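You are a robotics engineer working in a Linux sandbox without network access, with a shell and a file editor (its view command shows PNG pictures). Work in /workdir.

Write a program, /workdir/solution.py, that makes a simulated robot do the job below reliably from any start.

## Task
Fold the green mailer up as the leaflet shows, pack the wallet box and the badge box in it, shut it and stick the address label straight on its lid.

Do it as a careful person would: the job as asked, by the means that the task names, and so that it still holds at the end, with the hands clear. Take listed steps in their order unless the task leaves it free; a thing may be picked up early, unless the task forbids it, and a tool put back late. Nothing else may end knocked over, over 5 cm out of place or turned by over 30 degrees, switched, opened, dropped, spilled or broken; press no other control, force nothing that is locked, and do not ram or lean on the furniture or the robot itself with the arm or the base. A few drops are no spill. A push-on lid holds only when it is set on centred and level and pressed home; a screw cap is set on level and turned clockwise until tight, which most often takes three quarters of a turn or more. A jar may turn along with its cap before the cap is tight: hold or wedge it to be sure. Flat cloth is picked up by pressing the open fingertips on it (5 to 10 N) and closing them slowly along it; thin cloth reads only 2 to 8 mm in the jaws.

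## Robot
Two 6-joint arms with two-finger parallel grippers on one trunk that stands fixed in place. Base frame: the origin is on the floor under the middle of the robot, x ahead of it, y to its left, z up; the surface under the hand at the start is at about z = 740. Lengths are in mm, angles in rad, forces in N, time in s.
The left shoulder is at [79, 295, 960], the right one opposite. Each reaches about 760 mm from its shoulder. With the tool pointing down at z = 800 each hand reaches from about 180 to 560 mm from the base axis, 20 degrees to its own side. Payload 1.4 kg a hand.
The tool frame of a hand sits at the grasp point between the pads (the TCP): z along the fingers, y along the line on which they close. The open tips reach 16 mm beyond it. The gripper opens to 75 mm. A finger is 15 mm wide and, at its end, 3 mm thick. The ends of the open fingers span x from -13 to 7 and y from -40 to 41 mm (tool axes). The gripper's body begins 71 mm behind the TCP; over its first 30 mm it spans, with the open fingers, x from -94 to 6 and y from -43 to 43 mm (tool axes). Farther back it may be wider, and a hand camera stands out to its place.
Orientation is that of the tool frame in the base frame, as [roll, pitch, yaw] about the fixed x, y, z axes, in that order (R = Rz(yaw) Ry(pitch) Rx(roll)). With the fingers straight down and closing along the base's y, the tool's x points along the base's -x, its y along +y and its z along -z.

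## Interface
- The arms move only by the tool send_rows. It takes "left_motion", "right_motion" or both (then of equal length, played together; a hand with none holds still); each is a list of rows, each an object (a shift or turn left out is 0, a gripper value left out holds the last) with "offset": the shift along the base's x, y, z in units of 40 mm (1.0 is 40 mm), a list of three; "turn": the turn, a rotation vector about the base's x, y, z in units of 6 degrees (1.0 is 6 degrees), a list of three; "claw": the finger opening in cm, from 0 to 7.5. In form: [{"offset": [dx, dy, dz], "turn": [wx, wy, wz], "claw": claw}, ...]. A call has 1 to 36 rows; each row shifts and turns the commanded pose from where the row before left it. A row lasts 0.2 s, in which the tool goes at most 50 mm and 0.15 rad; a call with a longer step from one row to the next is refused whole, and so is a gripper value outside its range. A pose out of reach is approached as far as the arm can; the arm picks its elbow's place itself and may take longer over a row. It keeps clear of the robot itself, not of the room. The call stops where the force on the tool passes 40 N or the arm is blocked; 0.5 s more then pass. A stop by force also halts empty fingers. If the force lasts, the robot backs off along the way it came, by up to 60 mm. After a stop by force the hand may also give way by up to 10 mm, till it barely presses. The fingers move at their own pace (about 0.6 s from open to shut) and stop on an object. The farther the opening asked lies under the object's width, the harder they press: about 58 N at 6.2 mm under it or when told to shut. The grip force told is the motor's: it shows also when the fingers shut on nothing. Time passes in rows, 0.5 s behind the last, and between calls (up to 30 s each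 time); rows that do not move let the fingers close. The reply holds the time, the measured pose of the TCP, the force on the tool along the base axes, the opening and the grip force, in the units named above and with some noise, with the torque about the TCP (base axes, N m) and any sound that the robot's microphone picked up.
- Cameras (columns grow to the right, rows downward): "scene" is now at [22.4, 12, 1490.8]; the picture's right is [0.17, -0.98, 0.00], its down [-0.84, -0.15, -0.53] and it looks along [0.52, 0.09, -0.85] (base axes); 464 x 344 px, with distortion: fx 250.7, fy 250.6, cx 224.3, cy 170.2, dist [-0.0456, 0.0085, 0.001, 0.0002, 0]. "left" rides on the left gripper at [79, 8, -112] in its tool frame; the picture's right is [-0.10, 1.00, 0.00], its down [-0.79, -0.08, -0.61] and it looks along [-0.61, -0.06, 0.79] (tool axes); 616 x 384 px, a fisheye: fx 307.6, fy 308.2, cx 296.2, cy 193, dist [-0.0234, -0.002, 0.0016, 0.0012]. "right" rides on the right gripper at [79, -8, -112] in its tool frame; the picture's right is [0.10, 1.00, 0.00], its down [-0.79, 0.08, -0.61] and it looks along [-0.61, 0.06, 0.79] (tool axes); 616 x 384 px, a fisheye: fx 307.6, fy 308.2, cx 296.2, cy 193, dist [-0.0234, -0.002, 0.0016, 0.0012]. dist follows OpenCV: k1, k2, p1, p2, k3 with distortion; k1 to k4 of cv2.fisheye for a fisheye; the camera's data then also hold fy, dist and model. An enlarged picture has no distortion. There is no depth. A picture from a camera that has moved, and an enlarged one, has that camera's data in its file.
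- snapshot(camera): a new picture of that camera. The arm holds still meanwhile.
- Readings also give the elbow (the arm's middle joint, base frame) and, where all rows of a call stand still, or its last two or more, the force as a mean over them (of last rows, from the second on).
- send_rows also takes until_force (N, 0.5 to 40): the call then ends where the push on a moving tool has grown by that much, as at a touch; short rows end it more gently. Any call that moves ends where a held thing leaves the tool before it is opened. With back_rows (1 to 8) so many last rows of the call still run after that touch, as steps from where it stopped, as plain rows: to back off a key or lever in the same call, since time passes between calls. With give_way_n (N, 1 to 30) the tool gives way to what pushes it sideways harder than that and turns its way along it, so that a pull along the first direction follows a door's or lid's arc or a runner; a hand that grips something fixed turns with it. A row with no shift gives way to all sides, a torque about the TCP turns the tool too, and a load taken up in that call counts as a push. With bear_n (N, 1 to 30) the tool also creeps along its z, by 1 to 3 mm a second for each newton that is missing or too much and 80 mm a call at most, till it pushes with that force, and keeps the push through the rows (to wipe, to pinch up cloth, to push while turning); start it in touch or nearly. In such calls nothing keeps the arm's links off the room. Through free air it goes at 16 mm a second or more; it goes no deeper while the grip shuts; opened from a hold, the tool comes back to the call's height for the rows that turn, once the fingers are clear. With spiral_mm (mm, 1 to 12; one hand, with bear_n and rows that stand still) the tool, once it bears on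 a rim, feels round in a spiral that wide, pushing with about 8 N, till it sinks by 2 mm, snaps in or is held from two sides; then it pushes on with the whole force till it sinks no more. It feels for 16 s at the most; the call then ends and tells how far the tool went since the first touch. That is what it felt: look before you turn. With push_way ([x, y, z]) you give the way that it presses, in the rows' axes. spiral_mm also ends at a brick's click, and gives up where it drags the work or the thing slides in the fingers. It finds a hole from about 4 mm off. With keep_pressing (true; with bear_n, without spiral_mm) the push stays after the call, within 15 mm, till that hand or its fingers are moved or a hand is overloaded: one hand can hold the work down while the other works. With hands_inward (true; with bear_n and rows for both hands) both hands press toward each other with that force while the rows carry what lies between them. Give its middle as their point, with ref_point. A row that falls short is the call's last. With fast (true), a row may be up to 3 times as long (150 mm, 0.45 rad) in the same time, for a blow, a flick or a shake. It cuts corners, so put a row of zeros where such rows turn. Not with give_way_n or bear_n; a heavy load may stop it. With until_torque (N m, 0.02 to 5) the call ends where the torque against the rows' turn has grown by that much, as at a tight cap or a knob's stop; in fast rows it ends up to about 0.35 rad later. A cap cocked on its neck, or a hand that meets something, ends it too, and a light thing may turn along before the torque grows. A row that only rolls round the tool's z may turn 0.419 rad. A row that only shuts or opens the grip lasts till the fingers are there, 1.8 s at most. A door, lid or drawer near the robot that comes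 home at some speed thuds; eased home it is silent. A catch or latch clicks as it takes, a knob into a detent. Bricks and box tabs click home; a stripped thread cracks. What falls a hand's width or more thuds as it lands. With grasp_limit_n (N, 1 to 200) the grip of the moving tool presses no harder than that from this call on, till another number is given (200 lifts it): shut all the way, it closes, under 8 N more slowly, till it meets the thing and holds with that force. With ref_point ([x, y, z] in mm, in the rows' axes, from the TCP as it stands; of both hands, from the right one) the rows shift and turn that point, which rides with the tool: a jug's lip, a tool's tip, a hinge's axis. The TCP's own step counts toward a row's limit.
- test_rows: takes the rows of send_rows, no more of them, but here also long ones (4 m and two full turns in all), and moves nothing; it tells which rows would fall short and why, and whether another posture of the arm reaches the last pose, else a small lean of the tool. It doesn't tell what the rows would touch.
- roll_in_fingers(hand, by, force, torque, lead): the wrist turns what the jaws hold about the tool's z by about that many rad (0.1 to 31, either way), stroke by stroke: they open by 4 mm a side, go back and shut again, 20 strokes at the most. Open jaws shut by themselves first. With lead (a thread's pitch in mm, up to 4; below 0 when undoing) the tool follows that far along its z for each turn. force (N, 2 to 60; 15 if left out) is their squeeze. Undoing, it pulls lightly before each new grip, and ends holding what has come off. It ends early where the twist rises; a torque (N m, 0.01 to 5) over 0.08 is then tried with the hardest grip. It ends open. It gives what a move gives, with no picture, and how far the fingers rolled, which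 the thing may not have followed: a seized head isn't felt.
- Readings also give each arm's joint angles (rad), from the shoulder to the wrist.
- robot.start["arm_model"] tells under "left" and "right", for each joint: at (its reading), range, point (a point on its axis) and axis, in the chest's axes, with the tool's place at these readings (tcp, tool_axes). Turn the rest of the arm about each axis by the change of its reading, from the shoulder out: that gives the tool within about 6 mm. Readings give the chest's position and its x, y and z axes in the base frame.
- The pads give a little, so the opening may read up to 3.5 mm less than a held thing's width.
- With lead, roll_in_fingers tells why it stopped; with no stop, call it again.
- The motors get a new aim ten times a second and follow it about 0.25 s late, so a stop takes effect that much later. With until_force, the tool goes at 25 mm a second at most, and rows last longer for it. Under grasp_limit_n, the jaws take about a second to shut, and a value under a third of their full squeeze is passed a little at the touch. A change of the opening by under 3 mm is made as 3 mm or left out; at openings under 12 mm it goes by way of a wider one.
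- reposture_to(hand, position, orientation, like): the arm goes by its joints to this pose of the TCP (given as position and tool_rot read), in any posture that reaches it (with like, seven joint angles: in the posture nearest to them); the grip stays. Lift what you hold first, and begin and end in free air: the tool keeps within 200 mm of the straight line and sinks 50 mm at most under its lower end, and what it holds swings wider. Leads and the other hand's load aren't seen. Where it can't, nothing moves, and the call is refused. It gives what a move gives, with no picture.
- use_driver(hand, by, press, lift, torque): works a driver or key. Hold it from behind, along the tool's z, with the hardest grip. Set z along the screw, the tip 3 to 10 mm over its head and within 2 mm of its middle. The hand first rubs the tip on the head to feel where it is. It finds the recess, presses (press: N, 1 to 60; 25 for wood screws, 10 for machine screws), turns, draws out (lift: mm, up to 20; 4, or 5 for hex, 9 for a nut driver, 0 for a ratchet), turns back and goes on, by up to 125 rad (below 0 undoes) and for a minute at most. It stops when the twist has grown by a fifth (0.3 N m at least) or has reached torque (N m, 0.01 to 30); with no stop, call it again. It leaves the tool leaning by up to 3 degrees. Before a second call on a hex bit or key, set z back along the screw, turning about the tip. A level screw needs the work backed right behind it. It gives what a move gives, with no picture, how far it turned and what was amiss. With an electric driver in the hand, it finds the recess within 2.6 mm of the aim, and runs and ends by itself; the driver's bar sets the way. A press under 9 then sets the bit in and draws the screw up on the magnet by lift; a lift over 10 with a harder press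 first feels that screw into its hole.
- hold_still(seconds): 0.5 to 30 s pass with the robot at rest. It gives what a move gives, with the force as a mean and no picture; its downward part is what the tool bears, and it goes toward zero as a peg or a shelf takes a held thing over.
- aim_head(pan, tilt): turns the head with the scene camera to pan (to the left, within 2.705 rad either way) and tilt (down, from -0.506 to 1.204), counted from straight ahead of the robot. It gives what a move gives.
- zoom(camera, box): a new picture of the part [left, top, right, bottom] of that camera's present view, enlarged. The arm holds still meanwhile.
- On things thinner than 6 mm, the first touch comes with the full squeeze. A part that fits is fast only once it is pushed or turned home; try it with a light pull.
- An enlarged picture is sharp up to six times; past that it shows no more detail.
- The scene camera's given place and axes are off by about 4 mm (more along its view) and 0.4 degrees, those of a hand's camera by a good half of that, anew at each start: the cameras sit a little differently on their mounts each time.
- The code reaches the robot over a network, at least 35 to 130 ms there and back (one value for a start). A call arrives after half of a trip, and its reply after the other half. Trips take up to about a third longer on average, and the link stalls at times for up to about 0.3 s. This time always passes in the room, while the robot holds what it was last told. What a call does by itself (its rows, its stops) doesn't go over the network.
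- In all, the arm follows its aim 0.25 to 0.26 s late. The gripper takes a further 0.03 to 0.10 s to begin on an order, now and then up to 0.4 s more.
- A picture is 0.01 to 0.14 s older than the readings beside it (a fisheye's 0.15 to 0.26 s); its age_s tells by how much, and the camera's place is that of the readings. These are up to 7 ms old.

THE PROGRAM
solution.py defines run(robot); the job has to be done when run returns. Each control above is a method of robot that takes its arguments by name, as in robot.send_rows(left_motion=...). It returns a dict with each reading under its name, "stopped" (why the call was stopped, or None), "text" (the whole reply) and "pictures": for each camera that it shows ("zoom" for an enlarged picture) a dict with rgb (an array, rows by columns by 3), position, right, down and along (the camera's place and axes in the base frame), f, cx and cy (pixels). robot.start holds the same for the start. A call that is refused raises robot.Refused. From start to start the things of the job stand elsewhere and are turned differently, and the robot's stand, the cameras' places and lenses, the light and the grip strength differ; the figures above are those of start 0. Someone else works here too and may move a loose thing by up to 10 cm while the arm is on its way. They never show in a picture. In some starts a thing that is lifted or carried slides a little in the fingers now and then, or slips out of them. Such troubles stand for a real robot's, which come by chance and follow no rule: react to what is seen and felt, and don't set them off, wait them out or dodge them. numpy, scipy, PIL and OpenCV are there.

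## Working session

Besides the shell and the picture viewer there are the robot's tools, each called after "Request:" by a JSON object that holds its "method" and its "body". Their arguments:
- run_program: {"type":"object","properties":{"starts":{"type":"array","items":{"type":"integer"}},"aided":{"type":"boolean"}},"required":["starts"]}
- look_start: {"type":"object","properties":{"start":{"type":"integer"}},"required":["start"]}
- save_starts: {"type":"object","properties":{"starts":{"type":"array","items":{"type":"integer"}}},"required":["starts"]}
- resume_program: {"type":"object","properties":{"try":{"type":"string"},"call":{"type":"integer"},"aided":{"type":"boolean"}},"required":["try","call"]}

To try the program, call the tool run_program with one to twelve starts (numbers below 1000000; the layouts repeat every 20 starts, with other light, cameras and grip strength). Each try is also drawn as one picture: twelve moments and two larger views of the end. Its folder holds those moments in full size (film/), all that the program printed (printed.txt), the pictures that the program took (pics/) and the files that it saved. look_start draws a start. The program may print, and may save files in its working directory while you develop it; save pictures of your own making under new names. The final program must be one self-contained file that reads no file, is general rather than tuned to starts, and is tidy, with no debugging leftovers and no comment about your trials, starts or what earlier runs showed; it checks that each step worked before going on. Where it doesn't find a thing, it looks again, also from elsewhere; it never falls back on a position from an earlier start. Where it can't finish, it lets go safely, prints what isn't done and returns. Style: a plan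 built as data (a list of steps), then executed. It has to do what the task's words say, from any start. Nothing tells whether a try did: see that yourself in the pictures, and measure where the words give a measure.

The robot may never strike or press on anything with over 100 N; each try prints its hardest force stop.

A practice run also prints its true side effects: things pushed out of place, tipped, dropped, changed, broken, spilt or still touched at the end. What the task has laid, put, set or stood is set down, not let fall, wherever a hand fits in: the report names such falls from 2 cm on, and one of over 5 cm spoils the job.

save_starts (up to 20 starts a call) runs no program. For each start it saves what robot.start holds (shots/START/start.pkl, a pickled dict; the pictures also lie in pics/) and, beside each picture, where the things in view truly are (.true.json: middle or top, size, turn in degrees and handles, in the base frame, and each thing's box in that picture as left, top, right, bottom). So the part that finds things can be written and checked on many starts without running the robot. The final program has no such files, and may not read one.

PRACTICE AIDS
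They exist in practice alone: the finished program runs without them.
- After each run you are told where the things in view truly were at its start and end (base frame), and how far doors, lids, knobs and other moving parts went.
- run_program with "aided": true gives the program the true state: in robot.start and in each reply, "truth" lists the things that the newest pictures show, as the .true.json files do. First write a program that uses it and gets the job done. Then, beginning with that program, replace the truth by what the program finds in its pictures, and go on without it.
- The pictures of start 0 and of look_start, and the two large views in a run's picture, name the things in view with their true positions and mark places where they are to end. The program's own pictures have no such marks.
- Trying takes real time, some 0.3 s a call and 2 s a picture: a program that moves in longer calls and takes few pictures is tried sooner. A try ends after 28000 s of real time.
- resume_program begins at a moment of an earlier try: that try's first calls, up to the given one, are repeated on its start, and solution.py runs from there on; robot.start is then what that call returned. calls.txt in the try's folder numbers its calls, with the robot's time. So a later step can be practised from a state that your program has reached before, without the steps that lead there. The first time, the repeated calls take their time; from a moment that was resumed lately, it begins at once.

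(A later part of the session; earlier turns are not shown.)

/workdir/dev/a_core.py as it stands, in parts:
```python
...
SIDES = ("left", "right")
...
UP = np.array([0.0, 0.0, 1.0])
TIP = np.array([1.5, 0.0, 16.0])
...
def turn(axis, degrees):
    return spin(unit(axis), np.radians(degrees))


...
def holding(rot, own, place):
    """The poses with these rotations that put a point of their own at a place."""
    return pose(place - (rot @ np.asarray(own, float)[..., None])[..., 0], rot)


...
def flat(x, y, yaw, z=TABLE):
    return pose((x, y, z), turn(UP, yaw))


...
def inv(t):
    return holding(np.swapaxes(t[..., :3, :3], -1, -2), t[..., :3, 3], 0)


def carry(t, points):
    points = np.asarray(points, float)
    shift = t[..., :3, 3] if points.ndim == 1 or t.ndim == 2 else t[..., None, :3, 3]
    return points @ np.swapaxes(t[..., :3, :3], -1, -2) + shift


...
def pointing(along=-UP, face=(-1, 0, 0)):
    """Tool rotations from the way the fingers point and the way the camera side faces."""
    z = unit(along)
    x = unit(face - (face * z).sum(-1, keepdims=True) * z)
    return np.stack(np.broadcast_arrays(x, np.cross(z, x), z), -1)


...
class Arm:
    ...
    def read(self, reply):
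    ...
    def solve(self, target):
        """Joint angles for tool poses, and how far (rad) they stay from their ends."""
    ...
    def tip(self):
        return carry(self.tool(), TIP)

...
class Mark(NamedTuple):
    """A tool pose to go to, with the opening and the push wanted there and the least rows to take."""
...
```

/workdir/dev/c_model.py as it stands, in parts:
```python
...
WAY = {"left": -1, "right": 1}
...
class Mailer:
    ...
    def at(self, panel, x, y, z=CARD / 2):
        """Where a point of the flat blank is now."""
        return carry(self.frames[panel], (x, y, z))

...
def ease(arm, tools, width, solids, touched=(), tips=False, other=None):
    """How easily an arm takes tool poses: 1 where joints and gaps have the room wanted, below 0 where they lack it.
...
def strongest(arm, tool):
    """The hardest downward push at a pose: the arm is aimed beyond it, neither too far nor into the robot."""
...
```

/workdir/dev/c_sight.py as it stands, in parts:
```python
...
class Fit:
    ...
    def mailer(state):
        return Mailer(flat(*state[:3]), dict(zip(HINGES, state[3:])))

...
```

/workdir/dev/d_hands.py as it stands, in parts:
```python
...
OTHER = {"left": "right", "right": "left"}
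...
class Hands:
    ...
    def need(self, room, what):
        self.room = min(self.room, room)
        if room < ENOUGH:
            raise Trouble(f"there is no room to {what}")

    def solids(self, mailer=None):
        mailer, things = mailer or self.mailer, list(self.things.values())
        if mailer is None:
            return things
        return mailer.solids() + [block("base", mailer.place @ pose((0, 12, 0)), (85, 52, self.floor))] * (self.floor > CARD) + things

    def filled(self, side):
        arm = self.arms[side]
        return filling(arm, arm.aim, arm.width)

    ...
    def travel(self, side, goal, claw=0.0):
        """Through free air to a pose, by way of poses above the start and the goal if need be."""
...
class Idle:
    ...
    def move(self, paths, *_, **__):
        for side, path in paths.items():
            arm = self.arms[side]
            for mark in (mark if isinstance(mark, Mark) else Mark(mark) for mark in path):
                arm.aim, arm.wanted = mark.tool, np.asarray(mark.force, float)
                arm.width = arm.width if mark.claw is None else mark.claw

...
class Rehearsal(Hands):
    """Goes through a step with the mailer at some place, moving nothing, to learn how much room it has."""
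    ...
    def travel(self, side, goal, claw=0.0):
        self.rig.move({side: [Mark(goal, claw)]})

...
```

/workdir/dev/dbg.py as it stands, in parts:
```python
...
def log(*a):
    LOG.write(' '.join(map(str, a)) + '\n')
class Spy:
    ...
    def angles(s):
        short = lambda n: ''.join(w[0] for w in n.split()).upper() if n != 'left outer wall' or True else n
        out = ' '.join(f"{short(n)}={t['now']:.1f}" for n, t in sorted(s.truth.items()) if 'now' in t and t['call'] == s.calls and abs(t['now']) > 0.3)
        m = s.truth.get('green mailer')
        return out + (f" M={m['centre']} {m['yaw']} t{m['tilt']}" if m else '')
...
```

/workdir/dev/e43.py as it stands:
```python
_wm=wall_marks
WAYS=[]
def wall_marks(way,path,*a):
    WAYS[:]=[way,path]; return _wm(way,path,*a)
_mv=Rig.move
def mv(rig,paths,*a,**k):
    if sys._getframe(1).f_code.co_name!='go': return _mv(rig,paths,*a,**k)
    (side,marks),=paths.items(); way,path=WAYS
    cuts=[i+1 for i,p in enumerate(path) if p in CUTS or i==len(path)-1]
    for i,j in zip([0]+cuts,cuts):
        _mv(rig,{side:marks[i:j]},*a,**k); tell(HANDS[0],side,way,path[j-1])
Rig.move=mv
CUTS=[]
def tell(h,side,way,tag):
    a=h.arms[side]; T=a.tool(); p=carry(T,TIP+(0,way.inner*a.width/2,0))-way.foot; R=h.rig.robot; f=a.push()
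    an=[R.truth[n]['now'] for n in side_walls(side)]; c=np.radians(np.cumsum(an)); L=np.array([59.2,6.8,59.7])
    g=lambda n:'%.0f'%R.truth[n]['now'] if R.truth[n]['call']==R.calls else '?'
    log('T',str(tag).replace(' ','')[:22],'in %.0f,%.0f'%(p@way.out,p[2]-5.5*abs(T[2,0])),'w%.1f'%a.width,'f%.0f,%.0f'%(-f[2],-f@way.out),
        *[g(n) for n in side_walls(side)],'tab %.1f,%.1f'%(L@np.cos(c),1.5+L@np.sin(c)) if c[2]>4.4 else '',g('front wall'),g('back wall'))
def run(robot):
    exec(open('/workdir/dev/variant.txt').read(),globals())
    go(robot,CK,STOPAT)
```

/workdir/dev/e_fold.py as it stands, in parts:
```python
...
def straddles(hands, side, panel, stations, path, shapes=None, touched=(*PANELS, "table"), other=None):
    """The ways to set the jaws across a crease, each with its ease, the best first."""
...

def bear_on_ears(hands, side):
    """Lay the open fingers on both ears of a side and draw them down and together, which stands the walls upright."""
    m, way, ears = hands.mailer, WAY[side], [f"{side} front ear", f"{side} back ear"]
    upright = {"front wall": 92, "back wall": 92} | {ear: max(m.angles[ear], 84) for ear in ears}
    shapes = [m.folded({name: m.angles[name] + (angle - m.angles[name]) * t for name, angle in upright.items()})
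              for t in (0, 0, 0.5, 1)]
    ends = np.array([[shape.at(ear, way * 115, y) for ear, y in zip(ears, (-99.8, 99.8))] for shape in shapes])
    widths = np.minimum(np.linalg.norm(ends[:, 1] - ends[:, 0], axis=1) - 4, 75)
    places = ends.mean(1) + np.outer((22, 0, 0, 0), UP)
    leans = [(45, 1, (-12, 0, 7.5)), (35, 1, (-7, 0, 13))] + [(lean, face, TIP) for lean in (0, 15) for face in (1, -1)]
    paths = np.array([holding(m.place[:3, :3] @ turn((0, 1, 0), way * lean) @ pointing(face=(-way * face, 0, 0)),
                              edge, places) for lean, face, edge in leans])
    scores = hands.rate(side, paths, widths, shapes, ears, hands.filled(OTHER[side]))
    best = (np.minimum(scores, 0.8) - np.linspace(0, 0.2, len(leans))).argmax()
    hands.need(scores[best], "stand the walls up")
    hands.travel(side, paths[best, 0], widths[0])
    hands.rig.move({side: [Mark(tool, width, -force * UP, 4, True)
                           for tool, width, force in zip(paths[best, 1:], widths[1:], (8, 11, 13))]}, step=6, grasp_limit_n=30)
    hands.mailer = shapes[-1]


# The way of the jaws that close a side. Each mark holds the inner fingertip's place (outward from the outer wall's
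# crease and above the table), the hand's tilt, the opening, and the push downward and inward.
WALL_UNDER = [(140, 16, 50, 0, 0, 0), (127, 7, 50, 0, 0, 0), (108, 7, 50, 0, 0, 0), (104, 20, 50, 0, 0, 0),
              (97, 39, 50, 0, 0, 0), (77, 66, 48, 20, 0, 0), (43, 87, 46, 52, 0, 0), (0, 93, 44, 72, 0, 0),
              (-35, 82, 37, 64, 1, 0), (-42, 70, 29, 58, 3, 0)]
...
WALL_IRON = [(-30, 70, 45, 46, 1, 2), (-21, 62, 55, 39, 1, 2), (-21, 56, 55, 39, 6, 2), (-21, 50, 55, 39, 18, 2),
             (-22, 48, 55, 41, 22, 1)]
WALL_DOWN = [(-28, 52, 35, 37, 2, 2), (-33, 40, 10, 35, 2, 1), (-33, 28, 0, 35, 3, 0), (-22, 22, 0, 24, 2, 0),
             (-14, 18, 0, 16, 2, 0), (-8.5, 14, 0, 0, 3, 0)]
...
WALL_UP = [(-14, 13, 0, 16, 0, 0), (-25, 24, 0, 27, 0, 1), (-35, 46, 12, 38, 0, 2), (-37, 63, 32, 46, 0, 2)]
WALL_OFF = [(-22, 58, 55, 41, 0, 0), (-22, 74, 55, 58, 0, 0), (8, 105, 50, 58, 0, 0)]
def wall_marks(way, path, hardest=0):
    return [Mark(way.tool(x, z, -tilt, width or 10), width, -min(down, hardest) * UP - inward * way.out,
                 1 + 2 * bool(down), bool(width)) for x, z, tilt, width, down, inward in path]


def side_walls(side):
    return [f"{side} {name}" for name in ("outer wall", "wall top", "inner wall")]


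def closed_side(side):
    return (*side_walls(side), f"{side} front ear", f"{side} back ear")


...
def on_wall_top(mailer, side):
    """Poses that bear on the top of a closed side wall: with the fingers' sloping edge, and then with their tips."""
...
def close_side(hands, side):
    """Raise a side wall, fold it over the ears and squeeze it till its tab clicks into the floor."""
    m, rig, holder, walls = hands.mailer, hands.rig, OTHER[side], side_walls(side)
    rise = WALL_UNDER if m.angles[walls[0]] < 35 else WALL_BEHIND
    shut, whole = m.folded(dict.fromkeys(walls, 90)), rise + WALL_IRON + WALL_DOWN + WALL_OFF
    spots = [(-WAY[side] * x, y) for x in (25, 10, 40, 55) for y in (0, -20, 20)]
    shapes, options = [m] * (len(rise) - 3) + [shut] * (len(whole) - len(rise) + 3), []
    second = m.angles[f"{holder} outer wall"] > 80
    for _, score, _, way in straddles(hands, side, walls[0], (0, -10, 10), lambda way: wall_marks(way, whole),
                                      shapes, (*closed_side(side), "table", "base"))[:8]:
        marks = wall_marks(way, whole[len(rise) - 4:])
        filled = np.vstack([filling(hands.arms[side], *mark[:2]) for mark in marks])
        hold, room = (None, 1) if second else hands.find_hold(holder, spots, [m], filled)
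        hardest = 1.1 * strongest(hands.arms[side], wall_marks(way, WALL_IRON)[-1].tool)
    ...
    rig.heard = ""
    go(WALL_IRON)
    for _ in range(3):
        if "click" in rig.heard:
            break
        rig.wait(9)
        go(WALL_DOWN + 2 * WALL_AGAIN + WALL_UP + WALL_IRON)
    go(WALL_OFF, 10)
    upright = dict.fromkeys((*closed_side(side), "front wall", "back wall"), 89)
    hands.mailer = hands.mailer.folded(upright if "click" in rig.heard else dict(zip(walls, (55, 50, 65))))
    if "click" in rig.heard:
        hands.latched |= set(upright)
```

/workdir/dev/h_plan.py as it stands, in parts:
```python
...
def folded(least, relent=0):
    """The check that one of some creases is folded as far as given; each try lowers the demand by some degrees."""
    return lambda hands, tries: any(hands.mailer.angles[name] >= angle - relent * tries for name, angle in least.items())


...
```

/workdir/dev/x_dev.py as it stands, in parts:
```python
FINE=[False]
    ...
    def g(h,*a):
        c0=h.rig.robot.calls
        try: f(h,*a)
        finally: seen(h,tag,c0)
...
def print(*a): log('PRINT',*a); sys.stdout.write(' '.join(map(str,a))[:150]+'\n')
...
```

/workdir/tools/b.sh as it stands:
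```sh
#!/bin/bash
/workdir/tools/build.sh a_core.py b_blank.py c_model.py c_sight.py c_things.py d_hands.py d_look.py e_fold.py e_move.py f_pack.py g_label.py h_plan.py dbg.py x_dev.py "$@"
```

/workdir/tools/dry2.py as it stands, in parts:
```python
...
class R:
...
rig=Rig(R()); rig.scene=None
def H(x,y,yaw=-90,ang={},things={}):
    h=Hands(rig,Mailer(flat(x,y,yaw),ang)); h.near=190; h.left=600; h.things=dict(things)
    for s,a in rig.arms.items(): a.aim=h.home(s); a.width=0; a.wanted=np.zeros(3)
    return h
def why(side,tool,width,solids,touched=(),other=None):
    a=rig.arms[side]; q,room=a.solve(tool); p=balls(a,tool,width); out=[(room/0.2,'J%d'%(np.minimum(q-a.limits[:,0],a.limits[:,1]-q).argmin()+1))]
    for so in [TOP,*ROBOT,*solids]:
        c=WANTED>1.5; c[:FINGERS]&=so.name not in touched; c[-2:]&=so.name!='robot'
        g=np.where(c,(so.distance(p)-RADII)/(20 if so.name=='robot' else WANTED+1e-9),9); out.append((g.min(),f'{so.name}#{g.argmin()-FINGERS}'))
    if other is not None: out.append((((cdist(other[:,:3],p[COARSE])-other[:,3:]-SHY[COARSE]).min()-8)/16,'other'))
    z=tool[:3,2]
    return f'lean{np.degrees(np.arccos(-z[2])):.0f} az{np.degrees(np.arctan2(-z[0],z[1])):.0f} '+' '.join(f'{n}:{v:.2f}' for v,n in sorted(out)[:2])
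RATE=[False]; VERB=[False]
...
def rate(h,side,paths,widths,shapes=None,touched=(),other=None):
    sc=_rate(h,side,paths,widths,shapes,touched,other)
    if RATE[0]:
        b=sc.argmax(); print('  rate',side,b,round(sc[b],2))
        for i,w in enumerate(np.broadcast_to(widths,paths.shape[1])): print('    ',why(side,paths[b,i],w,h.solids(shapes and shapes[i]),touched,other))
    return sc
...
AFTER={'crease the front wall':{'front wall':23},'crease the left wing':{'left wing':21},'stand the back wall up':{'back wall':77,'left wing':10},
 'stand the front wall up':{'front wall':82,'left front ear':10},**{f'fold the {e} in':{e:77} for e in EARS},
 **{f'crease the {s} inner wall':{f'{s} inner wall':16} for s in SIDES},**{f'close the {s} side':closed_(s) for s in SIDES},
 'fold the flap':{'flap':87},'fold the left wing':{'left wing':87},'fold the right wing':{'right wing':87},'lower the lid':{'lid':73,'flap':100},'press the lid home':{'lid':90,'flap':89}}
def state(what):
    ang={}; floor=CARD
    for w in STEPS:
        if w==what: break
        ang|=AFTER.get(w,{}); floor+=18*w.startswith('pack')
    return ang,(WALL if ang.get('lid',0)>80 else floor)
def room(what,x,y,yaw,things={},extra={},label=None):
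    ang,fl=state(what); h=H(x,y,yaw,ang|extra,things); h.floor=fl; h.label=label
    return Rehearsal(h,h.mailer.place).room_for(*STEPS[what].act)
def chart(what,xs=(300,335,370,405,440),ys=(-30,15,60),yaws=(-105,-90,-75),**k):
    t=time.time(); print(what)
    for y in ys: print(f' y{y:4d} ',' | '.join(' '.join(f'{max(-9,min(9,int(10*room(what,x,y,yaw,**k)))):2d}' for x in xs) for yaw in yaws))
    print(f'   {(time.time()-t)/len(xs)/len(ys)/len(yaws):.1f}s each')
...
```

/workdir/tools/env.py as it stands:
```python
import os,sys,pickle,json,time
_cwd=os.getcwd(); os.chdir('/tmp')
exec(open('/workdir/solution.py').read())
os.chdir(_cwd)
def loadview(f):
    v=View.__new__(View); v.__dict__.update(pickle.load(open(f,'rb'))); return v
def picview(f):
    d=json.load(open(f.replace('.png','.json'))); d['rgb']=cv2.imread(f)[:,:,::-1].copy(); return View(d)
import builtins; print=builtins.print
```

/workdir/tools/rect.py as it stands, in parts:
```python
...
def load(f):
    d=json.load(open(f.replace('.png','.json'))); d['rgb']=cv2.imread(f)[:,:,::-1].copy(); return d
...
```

```bash
cd /workdir; python3 - <<'E'
s=open('dev/e_fold.py').read()
a=s.index("def bear_on_ears"); b=s.index("# The way of the jaws that close a side.")
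s=s[:a]+'''def bear_on_ears(hands, side):
    """Lay the open fingers on both ears of a side and draw them down and together, which stands the walls upright."""
    m, way, ears = hands.mailer, WAY[side], [f"{side} front ear", f"{side} back ear"]
    upright = {"front wall": 92, "back wall": 92} | {ear: max(m.angles[ear], 84) for ear in ears}
    shapes = [m.folded({name: m.angles[name] + (angle - m.angles[name]) * t for name, angle in upright.items()})
              for t in (0, 0, 0, 1, 1)]
    ends = np.array([[shape.at(ear, way * 101, y) for ear, y in zip(ears, (-107, 107))] for shape in shapes])
    widths = np.minimum(np.linalg.norm(ends[:, 1] - ends[:, 0], axis=1) - (4, 4, 4, 4, 14), 75)
    places = ends.mean(1) + np.outer((22, 0, 0, 0, 0), UP)
    leans = [(45, 1, (-12, 0, 7.5)), (35, 1, (-7, 0, 13))] + [(lean, face, TIP) for lean in (0, 15) for face in (1, -1)]
    paths = np.array([holding(m.place[:3, :3] @ turn((0, 1, 0), way * lean) @ pointing(face=(-way * face, 0, 0)),
                              edge, places) for lean, face, edge in leans])
    scores = hands.rate(side, paths, widths, shapes, ears, hands.filled(OTHER[side]))
    best = (np.minimum(scores, 0.8) - np.linspace(0, 0.2, len(leans))).argmax()
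    hands.need(scores[best], "stand the walls up")
    forces = np.minimum((5, 22, 22, 22), strongest(hands.arms[side], paths[best, -1]))
    hands.travel(side, paths[best, 0], widths[0])
    hands.rig.move({side: [Mark(tool, width, -force * UP, 4, True)
                           for tool, width, force in zip(paths[best, 1:], widths[1:], forces)]}, step=6, slips=2, grasp_limit_n=30)
    hands.mailer = shapes[-1]


'''+s[b:]
s=s.replace('''    shut, whole = m.folded(dict.fromkeys(walls, 90)), rise + WALL_IRON + WALL_DOWN + WALL_OFF
''','''    upright = dict.fromkeys((*closed_side(side), "front wall", "back wall"), 89)
    shut, whole = m.folded(upright), rise + WALL_IRON + WALL_DOWN + WALL_OFF
''')
s=s.replace('''    upright = dict.fromkeys((*closed_side(side), "front wall", "back wall"), 89)
    hands.mailer = hands.mailer.folded(upright if''','''    hands.mailer = hands.mailer.folded(upright if''')
open('dev/e_fold.py','w').write(s)
E
tools/b.sh e43.py; cat > /tmp/f.py <<'E'
exec(open('/workdir/tools/dry2.py').read())
AFTER['stand the back wall up']['left wing']=-6
for s in SIDES: chart(f'close the {s} side',xs=(350,380,410,440),ys=(-30,10,50),yaws=(-110,-100,-90,-80,-70))
RATE[0]=True
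h=H(410,10,-95,state('close the left side')[0]); bear_on_ears(Rehearsal(h,h.mailer.place),'right')
E
python3 /tmp/f.py pass
```

```text
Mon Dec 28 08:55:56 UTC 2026
close the left side
 y -30  -2 -3 -2 -2 | -1 -1 -1 -1 |  0 -1 -1 -1 | -3 -3 -3 -1 | -3 -5 -4 -4
 y  10  -2 -2 -3 -3 | -2 -2 -3 -2 |  0 -1 -1 -1 | -3 -1  0 -1 | -3 -3 -3 -3
 y  50  -2 -2 -2 -2 | -3 -2 -2 -2 |  0 -1 -1 -1 | -3  0 -1 -1 | -3 -3 -3 -3
   3.6s each
close the right side
 y -30  -3 -3 -3 -3 | -3  0  0  2 |  0  2  4  5 |  0  0  0  0 |  0  0  0  0
 y  10  -3 -3 -3 -3 | -3 -3 -1  0 |  0  3  5  6 |  0  0  0  0 |  0  0  0  0
 y  50  -4 -3 -3 -3 | -3 -3 -3 -2 |  0  0  2  3 |  3  4  5  5 |  0  0  0  0
   0.2s each
  rate right 0 -0.19
     lean45 az-5 J6:0.22 right wing#-25:1.38
     lean45 az-5 J6:0.22 right wing#-24:1.07
     lean45 az-5 J6:0.22 right wing#-24:1.07
     lean45 az-5 right wing#-24:-0.19 J6:0.16
     lean45 az-5 J6:0.16 right wing#-24:0.31Traceback (most recent call last):
  File "/tmp/f.py", line 5, in <module>
    h=H(410,10,-95,state('close the left side')[0]); bear_on_ears(Rehearsal(h,h.mailer.place),'right')
                                                     ~~~~~~~~~~~~^^^^^^^^^^^^^^^^^^^^^^^^^^^^^^^^^^^^^
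  File "<string>", line 1674, in bear_on_ears
  File "<string>", line 31, in nd
  File "<string>", line 2416, in need
  File "<string>", line 1081, in need
Trouble: there is no room to stand the walls up
```

```bash
cd /workdir; cat > /tmp/f.py <<'E'
exec(open('/workdir/tools/dry2.py').read())
side='right'
for P in ((410,10,-95),(380,0,-90),(410,10,-105),(410,10,-80)):
  h=H(*P,state('close the left side')[0]); m=h.mailer; way=1; ears=[f"{side} front ear", f"{side} back ear"]
  upright = {"front wall": 92, "back wall": 92} | {ear: max(m.angles[ear], 84) for ear in ears}
  shapes = [m.folded({name: m.angles[name] + (angle - m.angles[name]) * t for name, angle in upright.items()}) for t in (0, 0, 1, 1)]
  ends = np.array([[shape.at(ear, way * 101, y) for ear, y in zip(ears, (-107, 107))] for shape in shapes])
  places = ends.mean(1) + np.outer((22, 0, 0, 0), UP)
  for yaw in (15,0,-15,-30):
    widths = np.minimum(np.linalg.norm(ends[:, 1] - ends[:, 0], axis=1)*np.cos(np.radians(yaw)) - (4, 4, 4, 14), 75)
    path=holding(m.place[:3, :3] @turn(UP,yaw)@ turn((0, 1, 0), way * 45) @ pointing(face=(-way, 0, 0)),(-14,0,5.5), places)
    print(P,yaw,round(h.rate(side,path[None],widths,shapes,ears)[0],2),why(side,path[2],widths[2],h.solids(shapes[2]),ears),round(strongest(h.arms[side],path[2])))
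print(np.degrees(h.arms['right'].limits))
E
python3 /tmp/f.py pass
```

```text
(410, 10, -95) 15 -0.91 lean45 az10 right wing#-25:-0.91 lid#-29:1.25 21
(410, 10, -95) 0 -0.19 lean45 az-5 right wing#-24:-0.19 J6:0.11 18
(410, 10, -95) -15 -1.71 lean45 az-20 J6:-1.71 right wing#-24:0.77 16
(410, 10, -95) -30 -3.34 lean45 az-35 J6:-3.34 front wall#-13:0.98 14
(380, 0, -90) 15 -0.91 lean45 az15 right wing#-25:-0.91 lid#-29:1.25 22
(380, 0, -90) 0 -0.19 lean45 az0 right wing#-24:-0.19 J6:0.84 19
(380, 0, -90) -15 -1.06 lean45 az-15 J6:-1.06 right wing#-24:0.77 17
(380, 0, -90) -30 -2.79 lean45 az-30 J6:-2.79 front wall#-13:0.98 15
(410, 10, -105) 15 -0.91 lean45 az0 right wing#-25:-0.91 J6:0.63 19
(410, 10, -105) 0 -1.24 lean45 az-15 J6:-1.24 right wing#-24:-0.19 16
(410, 10, -105) -15 -2.93 lean45 az-30 J6:-2.93 right wing#-24:0.77 14
(410, 10, -105) -30 -4.45 lean45 az-45 J6:-4.45 front wall#-13:0.98 13
(410, 10, -80) 15 -0.91 lean45 az25 right wing#-25:-0.91 lid#-29:1.25 22
(410, 10, -80) 0 -0.19 lean45 az10 right wing#-24:-0.19 J6:2.09 21
(410, 10, -80) -15 0.19 lean45 az-5 J6:0.19 right wing#-24:0.77 18
(410, 10, -80) -30 -1.62 lean45 az-20 J6:-1.62 front wall#-13:0.98 16
[[-148.  173.]
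 [ -88.  118.]
 [   2.  175.]
 [ -88.   88.]
 [   2.  178.]
 [-118.  118.]]
```

```bash
cd /workdir; python3 - <<'E'
s=open('dev/e_fold.py').read()
s=s.replace('''    """Lay the open fingers on both ears of a side and draw them down and together, which stands the walls upright."""
''','''    """Lay the open fingers on both ears of a side and draw them down and together, which stands the walls upright.

    The front wall gets there first; the hand then slides down its ear, so that the back one stays under load."""
''')
s=s.replace('''    ends = np.array([[shape.at(ear, way * 101, y) for ear, y in zip(ears, (-107, 107))] for shape in shapes])
    widths = np.minimum(np.linalg.norm(ends[:, 1] - ends[:, 0], axis=1) - (4, 4, 4, 4, 14), 75)
    places = ends.mean(1) + np.outer((22, 0, 0, 0, 0), UP)
''','''    ends = np.array([[shape.at(ear, way * 109, y) for ear, y in zip(ears, (-103.4, 103.4))] for shape in shapes])
    widths = np.minimum(np.linalg.norm(ends[:, 1] - ends[:, 0], axis=1) - (8, 8, 8, 8, 20), 75)
    places = ends.mean(1) + m.way([(0, -1, 22), (0, -1, 0), (0, -1, 0), (0, 2, 0), (0, 8, -3)])
''')
s=s.replace('''    scores = hands.rate(side, paths, widths, shapes, ears, hands.filled(OTHER[side]))
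    best = (np.minimum(scores, 0.8) - np.linspace(0, 0.2, len(leans))).argmax()''','''    scores = hands.rate(side, paths, widths, shapes, (*ears, f"{side} wing"), hands.filled(OTHER[side]))
    best = (np.minimum(scores, 0.8) - np.linspace(0, 0.2, len(leans))).argmax()''')
s=s.replace("np.minimum((5, 22, 22, 22), strongest","np.minimum((5, 14, 14, 14), strongest")
s=s.replace("shut, whole = m.folded(upright), rise","shut, whole = m.folded(upright | {f\"{side} wing\": -15}), rise")
open('dev/e_fold.py','w').write(s)
s=open('dev/e43.py').read()
s=s.replace("g('front wall'),g('back wall'))","g('front wall'),bw(R))")
s+='''
def bw(R):
    M=R.truth['green mailer']; F=inv(flat(*M['centre'][:2],M['yaw'],M['centre'][2]-1))
    for n in ('back wall','lid','tuck flap','left lid wing','right lid wing'):
        t=R.truth.get(n)
        if t and t['call']==R.calls:
            p=carry(F,t['centre']); return '%.0f'%(t['now'] if n=='back wall' else np.degrees(np.arctan2(p[2]-1.5,p[1]-51.5)))+n[0]
    return '?'
_boe=bear_on_ears
def bear_on_ears(h,side):
    if type(h) is not Hands: return _boe(h,side)
    FINE[0]=True; _b=brief
    def b(rig,s,tag): _b(rig,s,tag); log('T  ears',rig.robot.truth['front wall']['now'],bw(rig.robot),'w%.0f'%rig.arms[s].width,rig.robot.truth['green mailer']['centre'],carry(inv(h.mailer.place),rig.arms[s].tip()).round())
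    globals()['brief']=b
    try: _boe(h,side)
    finally: FINE[0]=False; globals()['brief']=_b
'''
open('dev/e43.py','w').write(s)
E
sed -i 's/_boe(h,side)$/_boe(h,side)/' dev/e43.py
cat > dev/variant.txt <<'E'
CK,STOPAT='091_start5/258','crease the right'
CUTS=[WALL_DOWN[-1],WALL_UP[0]]
E
tools/b.sh e43.py; cat > /tmp/f.py <<'E'
exec(open('/workdir/tools/dry2.py').read())
AFTER['stand the back wall up']['left wing']=-6
for s in SIDES: chart(f'close the {s} side',xs=(350,380,410,440),ys=(-30,10,50),yaws=(-100,-95,-90,-85,-80))
E
python3 /tmp/f.py pass
```

```text
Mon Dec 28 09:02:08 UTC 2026
close the left side
 y -30   0  1  1  1 |  1  1  1  1 |  0  1  1  1 | -4 -1  0  1 | -3 -3 -3 -1
 y  10  -7 -5 -3 -2 | -1  0  1  1 |  0  1  1  1 | -4  0  1  1 | -3 -1  0  0
 y  50  -6 -6 -7 -7 | -7 -5 -3 -1 |  0  0  1  1 | -3  1  1  1 | -4  0  1  1
   3.8s each
close the right side
 y -30  -4  0  0  2 | -3  2  5  7 |  0  2  4  5 |  0  0  0  0 |  0  0  0  0
 y  10  -4 -3 -1  0 | -4  0  1  3 |  0  3  5  6 |  1  3  4  5 |  0  0  0  0
 y  50  -4 -3 -3 -2 | -3 -2  0  0 |  0  0  2  3 |  1  5  5  4 |  3  4  5  5
   0.3s each
```

```bash
cd /workdir; cat > /tmp/f.py <<'E'
exec(open('/workdir/tools/dry2.py').read())
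AFTER['stand the back wall up']['left wing']=-6
def test(side,x,y,yaw,n=3):
    ang,_=state(f'close the {side} side'); h=H(x,y,yaw,ang); m=h.mailer; walls=side_walls(side); rise=WALL_UNDER
    shut, whole = m.folded(dict.fromkeys((*closed_side(side), "front wall", "back wall"), 89)|{side+' wing':-15}), rise + WALL_IRON + WALL_DOWN + WALL_OFF
    shapes=[m] * (len(rise) - 3) + [shut] * (len(whole) - len(rise) + 3); touched=(*closed_side(side), "table", "base")
    for _,score,_,way in straddles(h,side,walls[0],(0,-10,10),lambda way:wall_marks(way,whole),shapes,touched)[:n]:
        R=inv(m.place)[:3,:3]@way.rot; mk=wall_marks(way,whole)
        e=[min(h.arms[side].solve(k.tool)[1]/.2,ease(h.arms[side],k.tool[None],k.claw,h.solids(s),touched,True)[0]) for k,s in zip(mk,shapes)]; i=int(np.argmin(e))
        print(side,x,y,yaw,'%.2f lean%d cam%+d st%d'%(score,round(np.degrees(np.arcsin(R[1,2]))),np.sign(R[1,0]),round(carry(inv(m.place),way.foot)[1])),'F%.0f'%strongest(h.arms[side],wall_marks(way,WALL_IRON)[-1].tool),whole[i][:3],why(side,mk[i].tool,mk[i].claw,h.solids(shapes[i]),touched).split(' ',2)[2])
for side in SIDES:
  for p in ((410,10,-90),(410,10,-100),(410,10,-80)): test(side,*p,n=2)
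VERB[0]=True
for p in ((410,10,-90),(410,10,-80)): room('close the right side',*p)
RATE[0]=True
h=H(410,10,-90,state('close the left side')[0]); bear_on_ears(Rehearsal(h,h.mailer.place),'right')
E
python3 /tmp/f.py pass
```

```text
left 410 10 -90 0.81 lean30 cam-1 st0 F18 (-8.5, 14, 0) lid#6:0.87 left wing#7:0.96
left 410 10 -90 0.73 lean30 cam-1 st-10 F18 (-8.5, 14, 0) front wall#-24:0.84 left wall top#1:1.57
left 410 10 -100 0.97 lean40 cam-1 st10 F17 (-8.5, 14, 0) left wall top#1:1.03 left inner wall#1:1.15
left 410 10 -100 0.75 lean30 cam-1 st0 F20 (-8.5, 14, 0) lid#6:0.87 left wing#7:0.96
left 410 10 -80 0.02 lean20 cam-1 st-10 F18 (-8.5, 14, 0) lid#6:0.05 left wing#7:0.17
left 410 10 -80 -0.08 lean30 cam-1 st10 F16 (-8.5, 14, 0) lid#6:0.04 left wing#7:0.16
right 410 10 -90 0.61 lean30 cam-1 st0 F17 (-8.5, 14, 0) lid#8:0.87 right wing#7:0.96
right 410 10 -90 0.53 lean30 cam-1 st-10 F17 (-8.5, 14, 0) front wall#-24:0.84 right wall top#1:1.57
right 410 10 -100 -0.18 lean20 cam-1 st-10 F18 (-8.5, 14, 0) lid#8:0.05 right wing#7:0.17
right 410 10 -100 -0.24 lean30 cam-1 st10 F15 (-8.5, 14, 0) lid#8:0.04 right wing#7:0.16
right 410 10 -80 1.03 lean40 cam-1 st10 F16 (-8.5, 14, 0) right wall top#1:1.03 right inner wall#1:1.15
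right 410 10 -80 0.81 lean30 cam-1 st0 F19 (-8.5, 14, 0) lid#8:0.87 right wing#7:0.96
   need close the right side 0.61
   need bear on the left side 1.11
   need push the right ears in 0.58
   need close the right side 0.81
   need bear on the left side -0.02
  rate right 0 0.12
     lean45 az0 J6:0.92 right wing#2:3.09
     lean45 az0 J6:0.92 right wing#2:2.70
     lean45 az0 J6:0.92 right wing#2:2.70
     lean45 az0 right wing#2:0.44 J6:0.86
     lean45 az0 right wing#2:0.12 J6:0.88
   need stand the walls up 0.12
```

```bash
cd /workdir; python3 - <<'E'
s=open('dev/e_fold.py').read()
s=s.replace('''    upright = {"front wall": 92, "back wall": 92} | {ear''','''    upright = {"front wall": 92, "back wall": 92, f"{side} wing": -15} | {ear''')
s=s.replace('''    scores = hands.rate(side, paths, widths, shapes, (*ears, f"{side} wing"), hands.filled(OTHER[side]))''','''    scores = hands.rate(side, paths, widths, shapes, ears, hands.filled(OTHER[side]))''')
s=s.replace('''step=6, slips=2, grasp_limit_n=30)
    hands.mailer = shapes[-1]''','''step=6, slips=2, grasp_limit_n=30)
    hands.mailer = shapes[-1].folded({f"{side} wing": m.angles[f"{side} wing"]})''')
open('dev/e_fold.py','w').write(s)
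E
tools/b.sh e43.py; cat > /tmp/f.py <<'E'
exec(open('/workdir/tools/dry2.py').read())
for yaw in (-90,-80,-70):
  h=H(410,10,yaw,state('close the right side')[0]); T=on_wall_top(h.mailer,'left')
  print(yaw,[why('left',t,0,h.solids(),closed_side('left')).split()[2] for t in T])
E
python3 /tmp/f.py pass
```

```text
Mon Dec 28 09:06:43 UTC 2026
-90 ['left', 'left', 'J6:-1.99', 'left', 'left', 'J6:-1.78', 'left', 'left', 'J6:-1.83', 'flap#16:0.84', 'flap#16:0.42', 'flap#8:-0.44', 'J6:0.18', 'left', 'J6:-2.16', 'flap#16:0.09', 'flap#16:0.92', 'lid#8:-1.37']
-80 ['J6:-0.28', 'left', 'J6:-3.20', 'J6:-0.16', 'left', 'J6:-3.01', 'J6:-0.40', 'left', 'J6:-3.02', 'left', 'flap#16:0.76', 'flap#8:-0.44', 'J6:-0.85', 'left', 'J6:-3.25', 'flap#16:0.33', 'flap#16:1.30', 'lid#8:-1.37']
-70 ['J6:-1.65', 'left', 'J6:-4.38', 'J6:-1.46', 'left', 'J6:-4.28', 'J6:-1.57', 'left', 'J6:-4.27', 'left', 'left', 'flap#8:-0.44', 'J6:-1.95', 'left', 'J6:-4.39', 'flap#16:0.68', 'flap#16:1.78', 'lid#8:-1.37']
```

```bash
cd /workdir; grep -n "bear_on_side\|on_wall_top" dev/[a-h]_*.py; cat dev/f_pack.py
```

```text
dev/e_fold.py:279:def on_wall_top(mailer, side):
dev/e_fold.py:288:def bear_on_side(hands, side, force, other=None):
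dev/e_fold.py:289:    tools = on_wall_top(hands.mailer, side)
dev/e_fold.py:323:        bear_on_side(hands, holder, 17, filled)
dev/e_move.py:31:            options = np.stack([on_wall_top(shape, side) for shape in shapes], 1)


# ---------------------------------------------------------------- packing

def box_routes(start, stops, goal, tilt=0):
    """Poses of a box on its way through some stops to a goal, where it is tilted, for each way round that it can turn."""
    places = np.array([start[:3, 3], *stops, goal[:3, 3]])
    lengths = np.linalg.norm(np.diff(places, axis=0), axis=1)
    places = np.vstack([places[:1]] + [np.linspace(a, b, int(length / 45) + 2)[1:]
                                       for a, b, length in zip(places, places[1:], lengths)])
    gone = np.r_[0, np.linalg.norm(np.diff(places[:, :2], axis=0), axis=1).cumsum()]
    shares = np.minimum(gone / max(gone[-1] - 150, gone[-1] / 2, 1), 1)
    least = wrap(yaw_of(goal) - yaw_of(start), 180)
    return [pose(places, turn(goal[:3, 0], shares * tilt) @ turn(UP, yaw_of(start) + shares * by))
            for by in (least, least - 180 * np.sign(least))]


def plan_carry(hands, name, routes):
    """The ease of the best grasp and route for a box, and the tool's poses along it."""
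    width = GOODS[name][1]
    rots = np.concatenate([turn((0, 1, 0), face * np.arange(-30, 51, 10)) @ pointing(face=(face, 0, 0)) for face in (1, -1)])
    grasps = hand_on(rots, (0, 0, 5) + 6 * rots[:, :, 2] * (1, 1, 0))
    options = []
    for route in routes:
        paths = route @ grasps[:, None]
        scores = hands.rate("left", np.concatenate([raised(paths[:, :1], 30), paths], 1),
                            [75, 75] + [width + 4] * (len(route) - 1), touched=(name, "front wall", "back wall", "lid"))
        merits = np.minimum(scores, 0.8) - 0.2 * rots[:, 2, 2] - 0.01 * len(options)
        options.append((merits.max(), scores[merits.argmax()], paths[merits.argmax()]))
    return max(options, key=lambda option: option[0])[1:]


def carry_box(hands, name, path):
    """Take a box across its width, carry it low and set it down."""
    rig, arm, width = hands.rig, hands.arms["left"], GOODS[name][1]
    grasp = come_over(hands, name, raised(path[0], 30), 75) @ path[0]
    rig.move({"left": [raised(grasp, 22)]}, step=8)
    rig.settle("left", 3, 2)
    rig.move({"left": [grasp, Mark(grasp, 0, rows=7)]}, step=10, grasp_limit_n=16)
    if abs(arm.width - width) > 5:
        raise Trouble(f"the {name} isn't between the fingers")
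    rig.move({"left": list(path[1:-2])}, step=16)
    rig.settle("left", 2, 2)
    if abs(arm.width - width) > 5:
        raise Trouble(f"the {name} slipped out")
    rig.move({"left": [path[-2], Mark(path[-1], force=-1.5 * UP), Mark(path[-1], width + 8, rows=4),
                       raised(path[-1], 20), path[-3]]}, step=8)


def pack(hands, name):
    """Lay a box in the middle of the mailer, on top of what is there."""
    m, start = hands.mailer, hands.things[name].frame
    stops = [start[:3, 3] + 28 * UP] + [m.at("base", *p) for p in ((-215, -20, 32), (-160, -20, 76), (0, -8, 76), (0, 5, 48))]
    score, path = plan_carry(hands, name, box_routes(start, stops, m.place @ pose((0, 13, hands.floor + 7)), 13))
    hands.need(score, f"pack the {name}")
    carry_box(hands, name, path)


# ---------------------------------------------------------------- shutting

def pinch_lid(hands, side, shapes, other):
    """Hold the upright lid by reaching over its flat wing."""
    way = WAY[side]
    fingers = turn(UP, way * np.arange(-10, 61, 10)) @ (-way, 0, 0)
    grasps = np.concatenate([hand((way * 59, y, CARD / 2), fingers, face * np.cross(fingers, UP))
                             for face in (1, -1) for y in (145, 160, 172)])
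    paths = np.stack([shapes[0].frames["lid"] @ grasps @ pose((0, 0, -d)) for d in (95, 45, 0, 0)], 1)
    scores = hands.rate(side, paths, [36, 36, 36, 3], shapes[:1] * 3 + [shapes[-4]], ("lid", f"{side} wing"), other)
    hands.need(scores.max(), "hold the lid")
    outside, _, grasp, _ = paths[scores.argmax()]
    hands.travel(side, outside, 36)
    hands.rig.move({side: [grasp, Mark(grasp, 0, rows=5), Mark(grasp, force=-6 * UP, rows=4)]}, step=12, grasp_limit_n=50)
    return [Mark(grasp, rows=3), Mark(grasp, 36, rows=4), outside]


# The front fingertip's way round the crease of a wing or the flap: outward and forward of the crease, the opening,
# the fold's angle and the push for each 100 mm of crease.
TAB_IN = [(37, 10, 10, 20, 2.4), (33, 20, 20, 37, 2.8), (25, 29, 32, 55, 2.6), (14, 35, 42, 73, 2.2), (0, 36, 46, 93, 2),
          (-20, 33, 43, 123, 1.8), (-38, 31, 39, 140, 1.5)]
TAB_OUT = [(-38, 27, 30, 150, 0), (-38, 65, 72, 100, 0), (30, 65, 72, 90, 0)]


def fold_tab(hands, side, tab):
    """Funnel a wing or the flap between the jaws, one finger behind the lid, and squeeze it toward the lid."""
    m, rig, holder = hands.mailer.folded({"lid": min(hands.mailer.angles["lid"], 6)}), hands.rig, OTHER[side]
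    _, _, at, out = PANELS[tab]
    start, along, length = m.angles[tab], np.cross(out, UP), 1.5 if tab == "flap" else 0.9
    first = [(*(turn(UP, start) @ (r, -off, 0))[:2], 10, start, 0) for r, off in ((60, 30), (38, 14))]
    moments = np.array(first + [moment for moment in TAB_IN if moment[3] > start + 8] + TAB_OUT)
    shapes, widths = [m.folded({tab: angle}) for angle in moments[:, 3]], moments[:, 2]
    places = carry(m.frames["lid"], at + (WAY[side] * 15 * (tab == "flap"), 0, 0) + moments[:, :2] @ (out, UP))
    fingers = turn(UP, np.arange(-45, 46, 7.5)) @ -out
    rots = m.frames["lid"][:3, :3] @ np.concatenate([turn(along, slant) @ pointing(fingers, face * np.cross(fingers, UP))
                                                     for slant in (0, -12, 12) for face in (1, -1)])
    forward = rots[:, None, :, 1] * np.sign(rots[:, None, :, 1] @ m.way(UP, "lid"))[..., None]
    paths = holding(rots[:, None], TIP, places - forward * widths[:, None] / 2)
    scores = hands.rate(side, paths, widths, shapes, (tab, "lid"))
    best = (np.minimum(scores, 1.1) - np.linspace(0, 0.15, len(scores))).argmax()
    hands.need(scores[best], f"fold the {tab}")
    filled = filling(hands.arms[side], paths[best], 45)
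    hands.draw_back(side)
    if tab == "flap":
        leave = pinch_lid(hands, holder, shapes, filled)
    else:
        hold, room = hands.find_hold(holder, [(0, 2), (-20, 2), (20, 2)], shapes, filled)
        hands.need(room, "hold the mailer down")
        hands.press(holder, hold, 11)
        leave = [Mark(hold.tool, rows=2), raised(hold.tool, 25)]
    marks = [Mark(tool, width, shape.way(UP, tab) * push * length, gradual=True)
             for tool, width, shape, push in zip(paths[best], widths, shapes, moments[:, 4])]
    hands.travel(side, marks[0].tool, widths[0])
    rig.follow({side: marks[1:-3]}, slips=2, grasp_limit_n=15)
    rig.move({side: [marks[-3]._replace(rows=4)]}, slips=2)
    rig.wait(12)
    rig.move({side: [marks[-2]._replace(rows=5), marks[-1]]}, step=10, slips=2)
    hands.mailer = shapes[-1]
    hands.draw_back(side)
    rig.move({holder: leave}, step=15)


def side_holds(mailer, side, outward=80):
    """Poses in which the open fingertips stand on the top of a side wall, clear of the lid's way."""
    way = WAY[side]
    return np.array([holding(mailer.place[:3, :3] @ turn((1, 0, 0), 0) @ turn((0, 1, 0), way * lean) @ pointing(face=(-way, 0, 0)),
                             (7, 0, 16), mailer.at("base", way * outward, 0, WALL + 5 * np.tan(np.radians(lean))))
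                     for lean in (15, 22, 30)])


# The jaws astride the lid's front edge: the angles of lid and flap, the hand's tilt, the opening, and the two pushes.
LID_DOWN = [(15, 88, 0, 75, 3, 0), (30, 88, 2, 75, 3.2, 0), (44, 88, 10, 62, 3, 0), (48, 117, 14, 33, 3, 2.6),
            (55, 117, 20, 33, 2.7, 2.6), (62, 117, 27, 33, 2.4, 2.6), (69, 117, 32, 33, 2.2, 2.6),
            (72, 100, 14, 50, 2.4, 0), (78, 92, 5, 75, 2.4, 0), (87, 90, 3, 75, 3, 0)]


def plan_lid(hands, side):
    m, way, holder = hands.mailer, WAY[side], OTHER[side]
    start = m.angles["lid"]
    moments = np.array([(start, 88, start / 5, 75, 0, 0)] * 3 + [moment for moment in LID_DOWN if moment[0] > min(start + 5, 45)])
    shapes, widths = [m.folded({"lid": lid, "flap": flap}) for lid, flap in moments[:, :2]], moments[:, 3]
    offs, lifts = np.r_[12, 12, 2, np.zeros(len(moments) - 3)], np.r_[50, np.zeros(len(moments) - 1)]
    paths = []
    for x in (0, 20):
        places = np.array([shape.at("lid", way * x, 180, -off) + lift * UP for shape, off, lift in zip(shapes, offs, lifts)])
        for lean in range(0, 51, 10):
            for face in (1, -1):
                rots = m.place[:3, :3] @ turn((1, 0, 0), moments[:, 2]) @ turn((0, 1, 0), way * lean) @ pointing(face=(face, 0, 0))
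                back = rots[:, :, 1] * np.sign(rots[:, :, 1] @ m.way((0, 1, 0)))[:, None]
                paths.append(holding(rots, TIP, places - back * widths[:, None] / 2 - 5.5 * np.sin(np.radians(lean)) * rots[:, :, 2]))
    paths, holds, options = np.array(paths), side_holds(m, holder), []
    rooms = hands.rate(holder, np.stack([raised(holds, 25), holds, holds, holds], 1), 50, [m, *shapes[2::len(shapes) // 3][:3]],
                       (*side_walls(holder), f"{holder} front ear", f"{holder} back ear", f"{holder} wing", "lid"))
    for index, (hold, room) in enumerate(zip(holds, rooms)):
        scores = hands.rate(side, paths, widths, shapes, ("lid", "flap"), filling(hands.arms[holder], hold, 50))
        best = (np.minimum(scores, 1) - np.linspace(0, 0.1, len(scores))).argmax()
        options.append((min(scores[best], room, 0.9), -index, paths[best]))
    score, index, path = max(options, key=lambda option: option[:2])
    marks = [Mark(tool, width, on_lid * shape.way(UP, "lid") + on_flap * shape.way(UP, "flap"), gradual=True)
             for tool, shape, (_, _, _, width, on_lid, on_flap) in zip(path, shapes, moments)]
    return score, side, -index, marks


def shut_lid(hands):
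    """Lower the lid with one fingertip while the other holds the flap in, so that it passes inside the front wall."""
    m, rig = hands.mailer, hands.rig
    score, side, index, marks = max((plan_lid(hands, side) for side in SIDES), key=lambda option: option[0])
    hands.need(score, "shut the lid")
    holder = OTHER[side]
    hands.draw_back(side)
    for outward in (81, 77, 73):
        hands.press(holder, Mark(side_holds(m, holder, outward)[index], 50), 15)
        if hands.arms[holder].miss()[2] < 4:
            break
        hands.let_go(holder, 45)
    hands.travel(side, marks[0].tool, 75)
    rig.move({side: marks[1:3]}, step=10)
    rig.follow({side: marks[3:]}, every_way=True, slips=2, grasp_limit_n=12)
    rig.move({side: [marks[-1]._replace(force=-14 * UP, rows=6)]})
    rig.wait(5)
    hands.mailer = m.folded({"lid": 90, "flap": 90, "left wing": 90, "right wing": 90})


def press_lid(hands):
    """Press the lid home near its front edge, which wedges its flap behind the front wall."""
    m = hands.mailer
    shut = m.folded({"lid": 90})
    rots = ROTATIONS[ROTATIONS[:, 2, 2] < -0.8]
    paths = np.stack([hand_on(rots, place) for place in (m.at("lid", 0, 185, 0) + 20 * UP, shut.at("lid", 0, 185, 0))], 1)
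    merits = {side: np.minimum(hands.rate(side, paths, 0, [m, shut], ("lid", "flap")), 1) - 2 * rots[:, 2, 2] for side in SIDES}
    side = max(SIDES, key=lambda side: merits[side].max())
    above, down = paths[merits[side].argmax()]
    hands.need(merits[side].max() + 2 * down[2, 2], "press the lid home")
    force = min(22, strongest(hands.arms[side], down))
    hands.travel(side, above)
    hands.rig.move({side: [Mark(down, force=-2 * UP, rows=4), Mark(down, force=-force * UP, rows=4)]}, step=8)
    hands.rig.wait(4)
    hands.rig.move({side: [Mark(down, rows=3), raised(down, 40)]}, step=8)
    hands.mailer, hands.floor = shut, WALL
```

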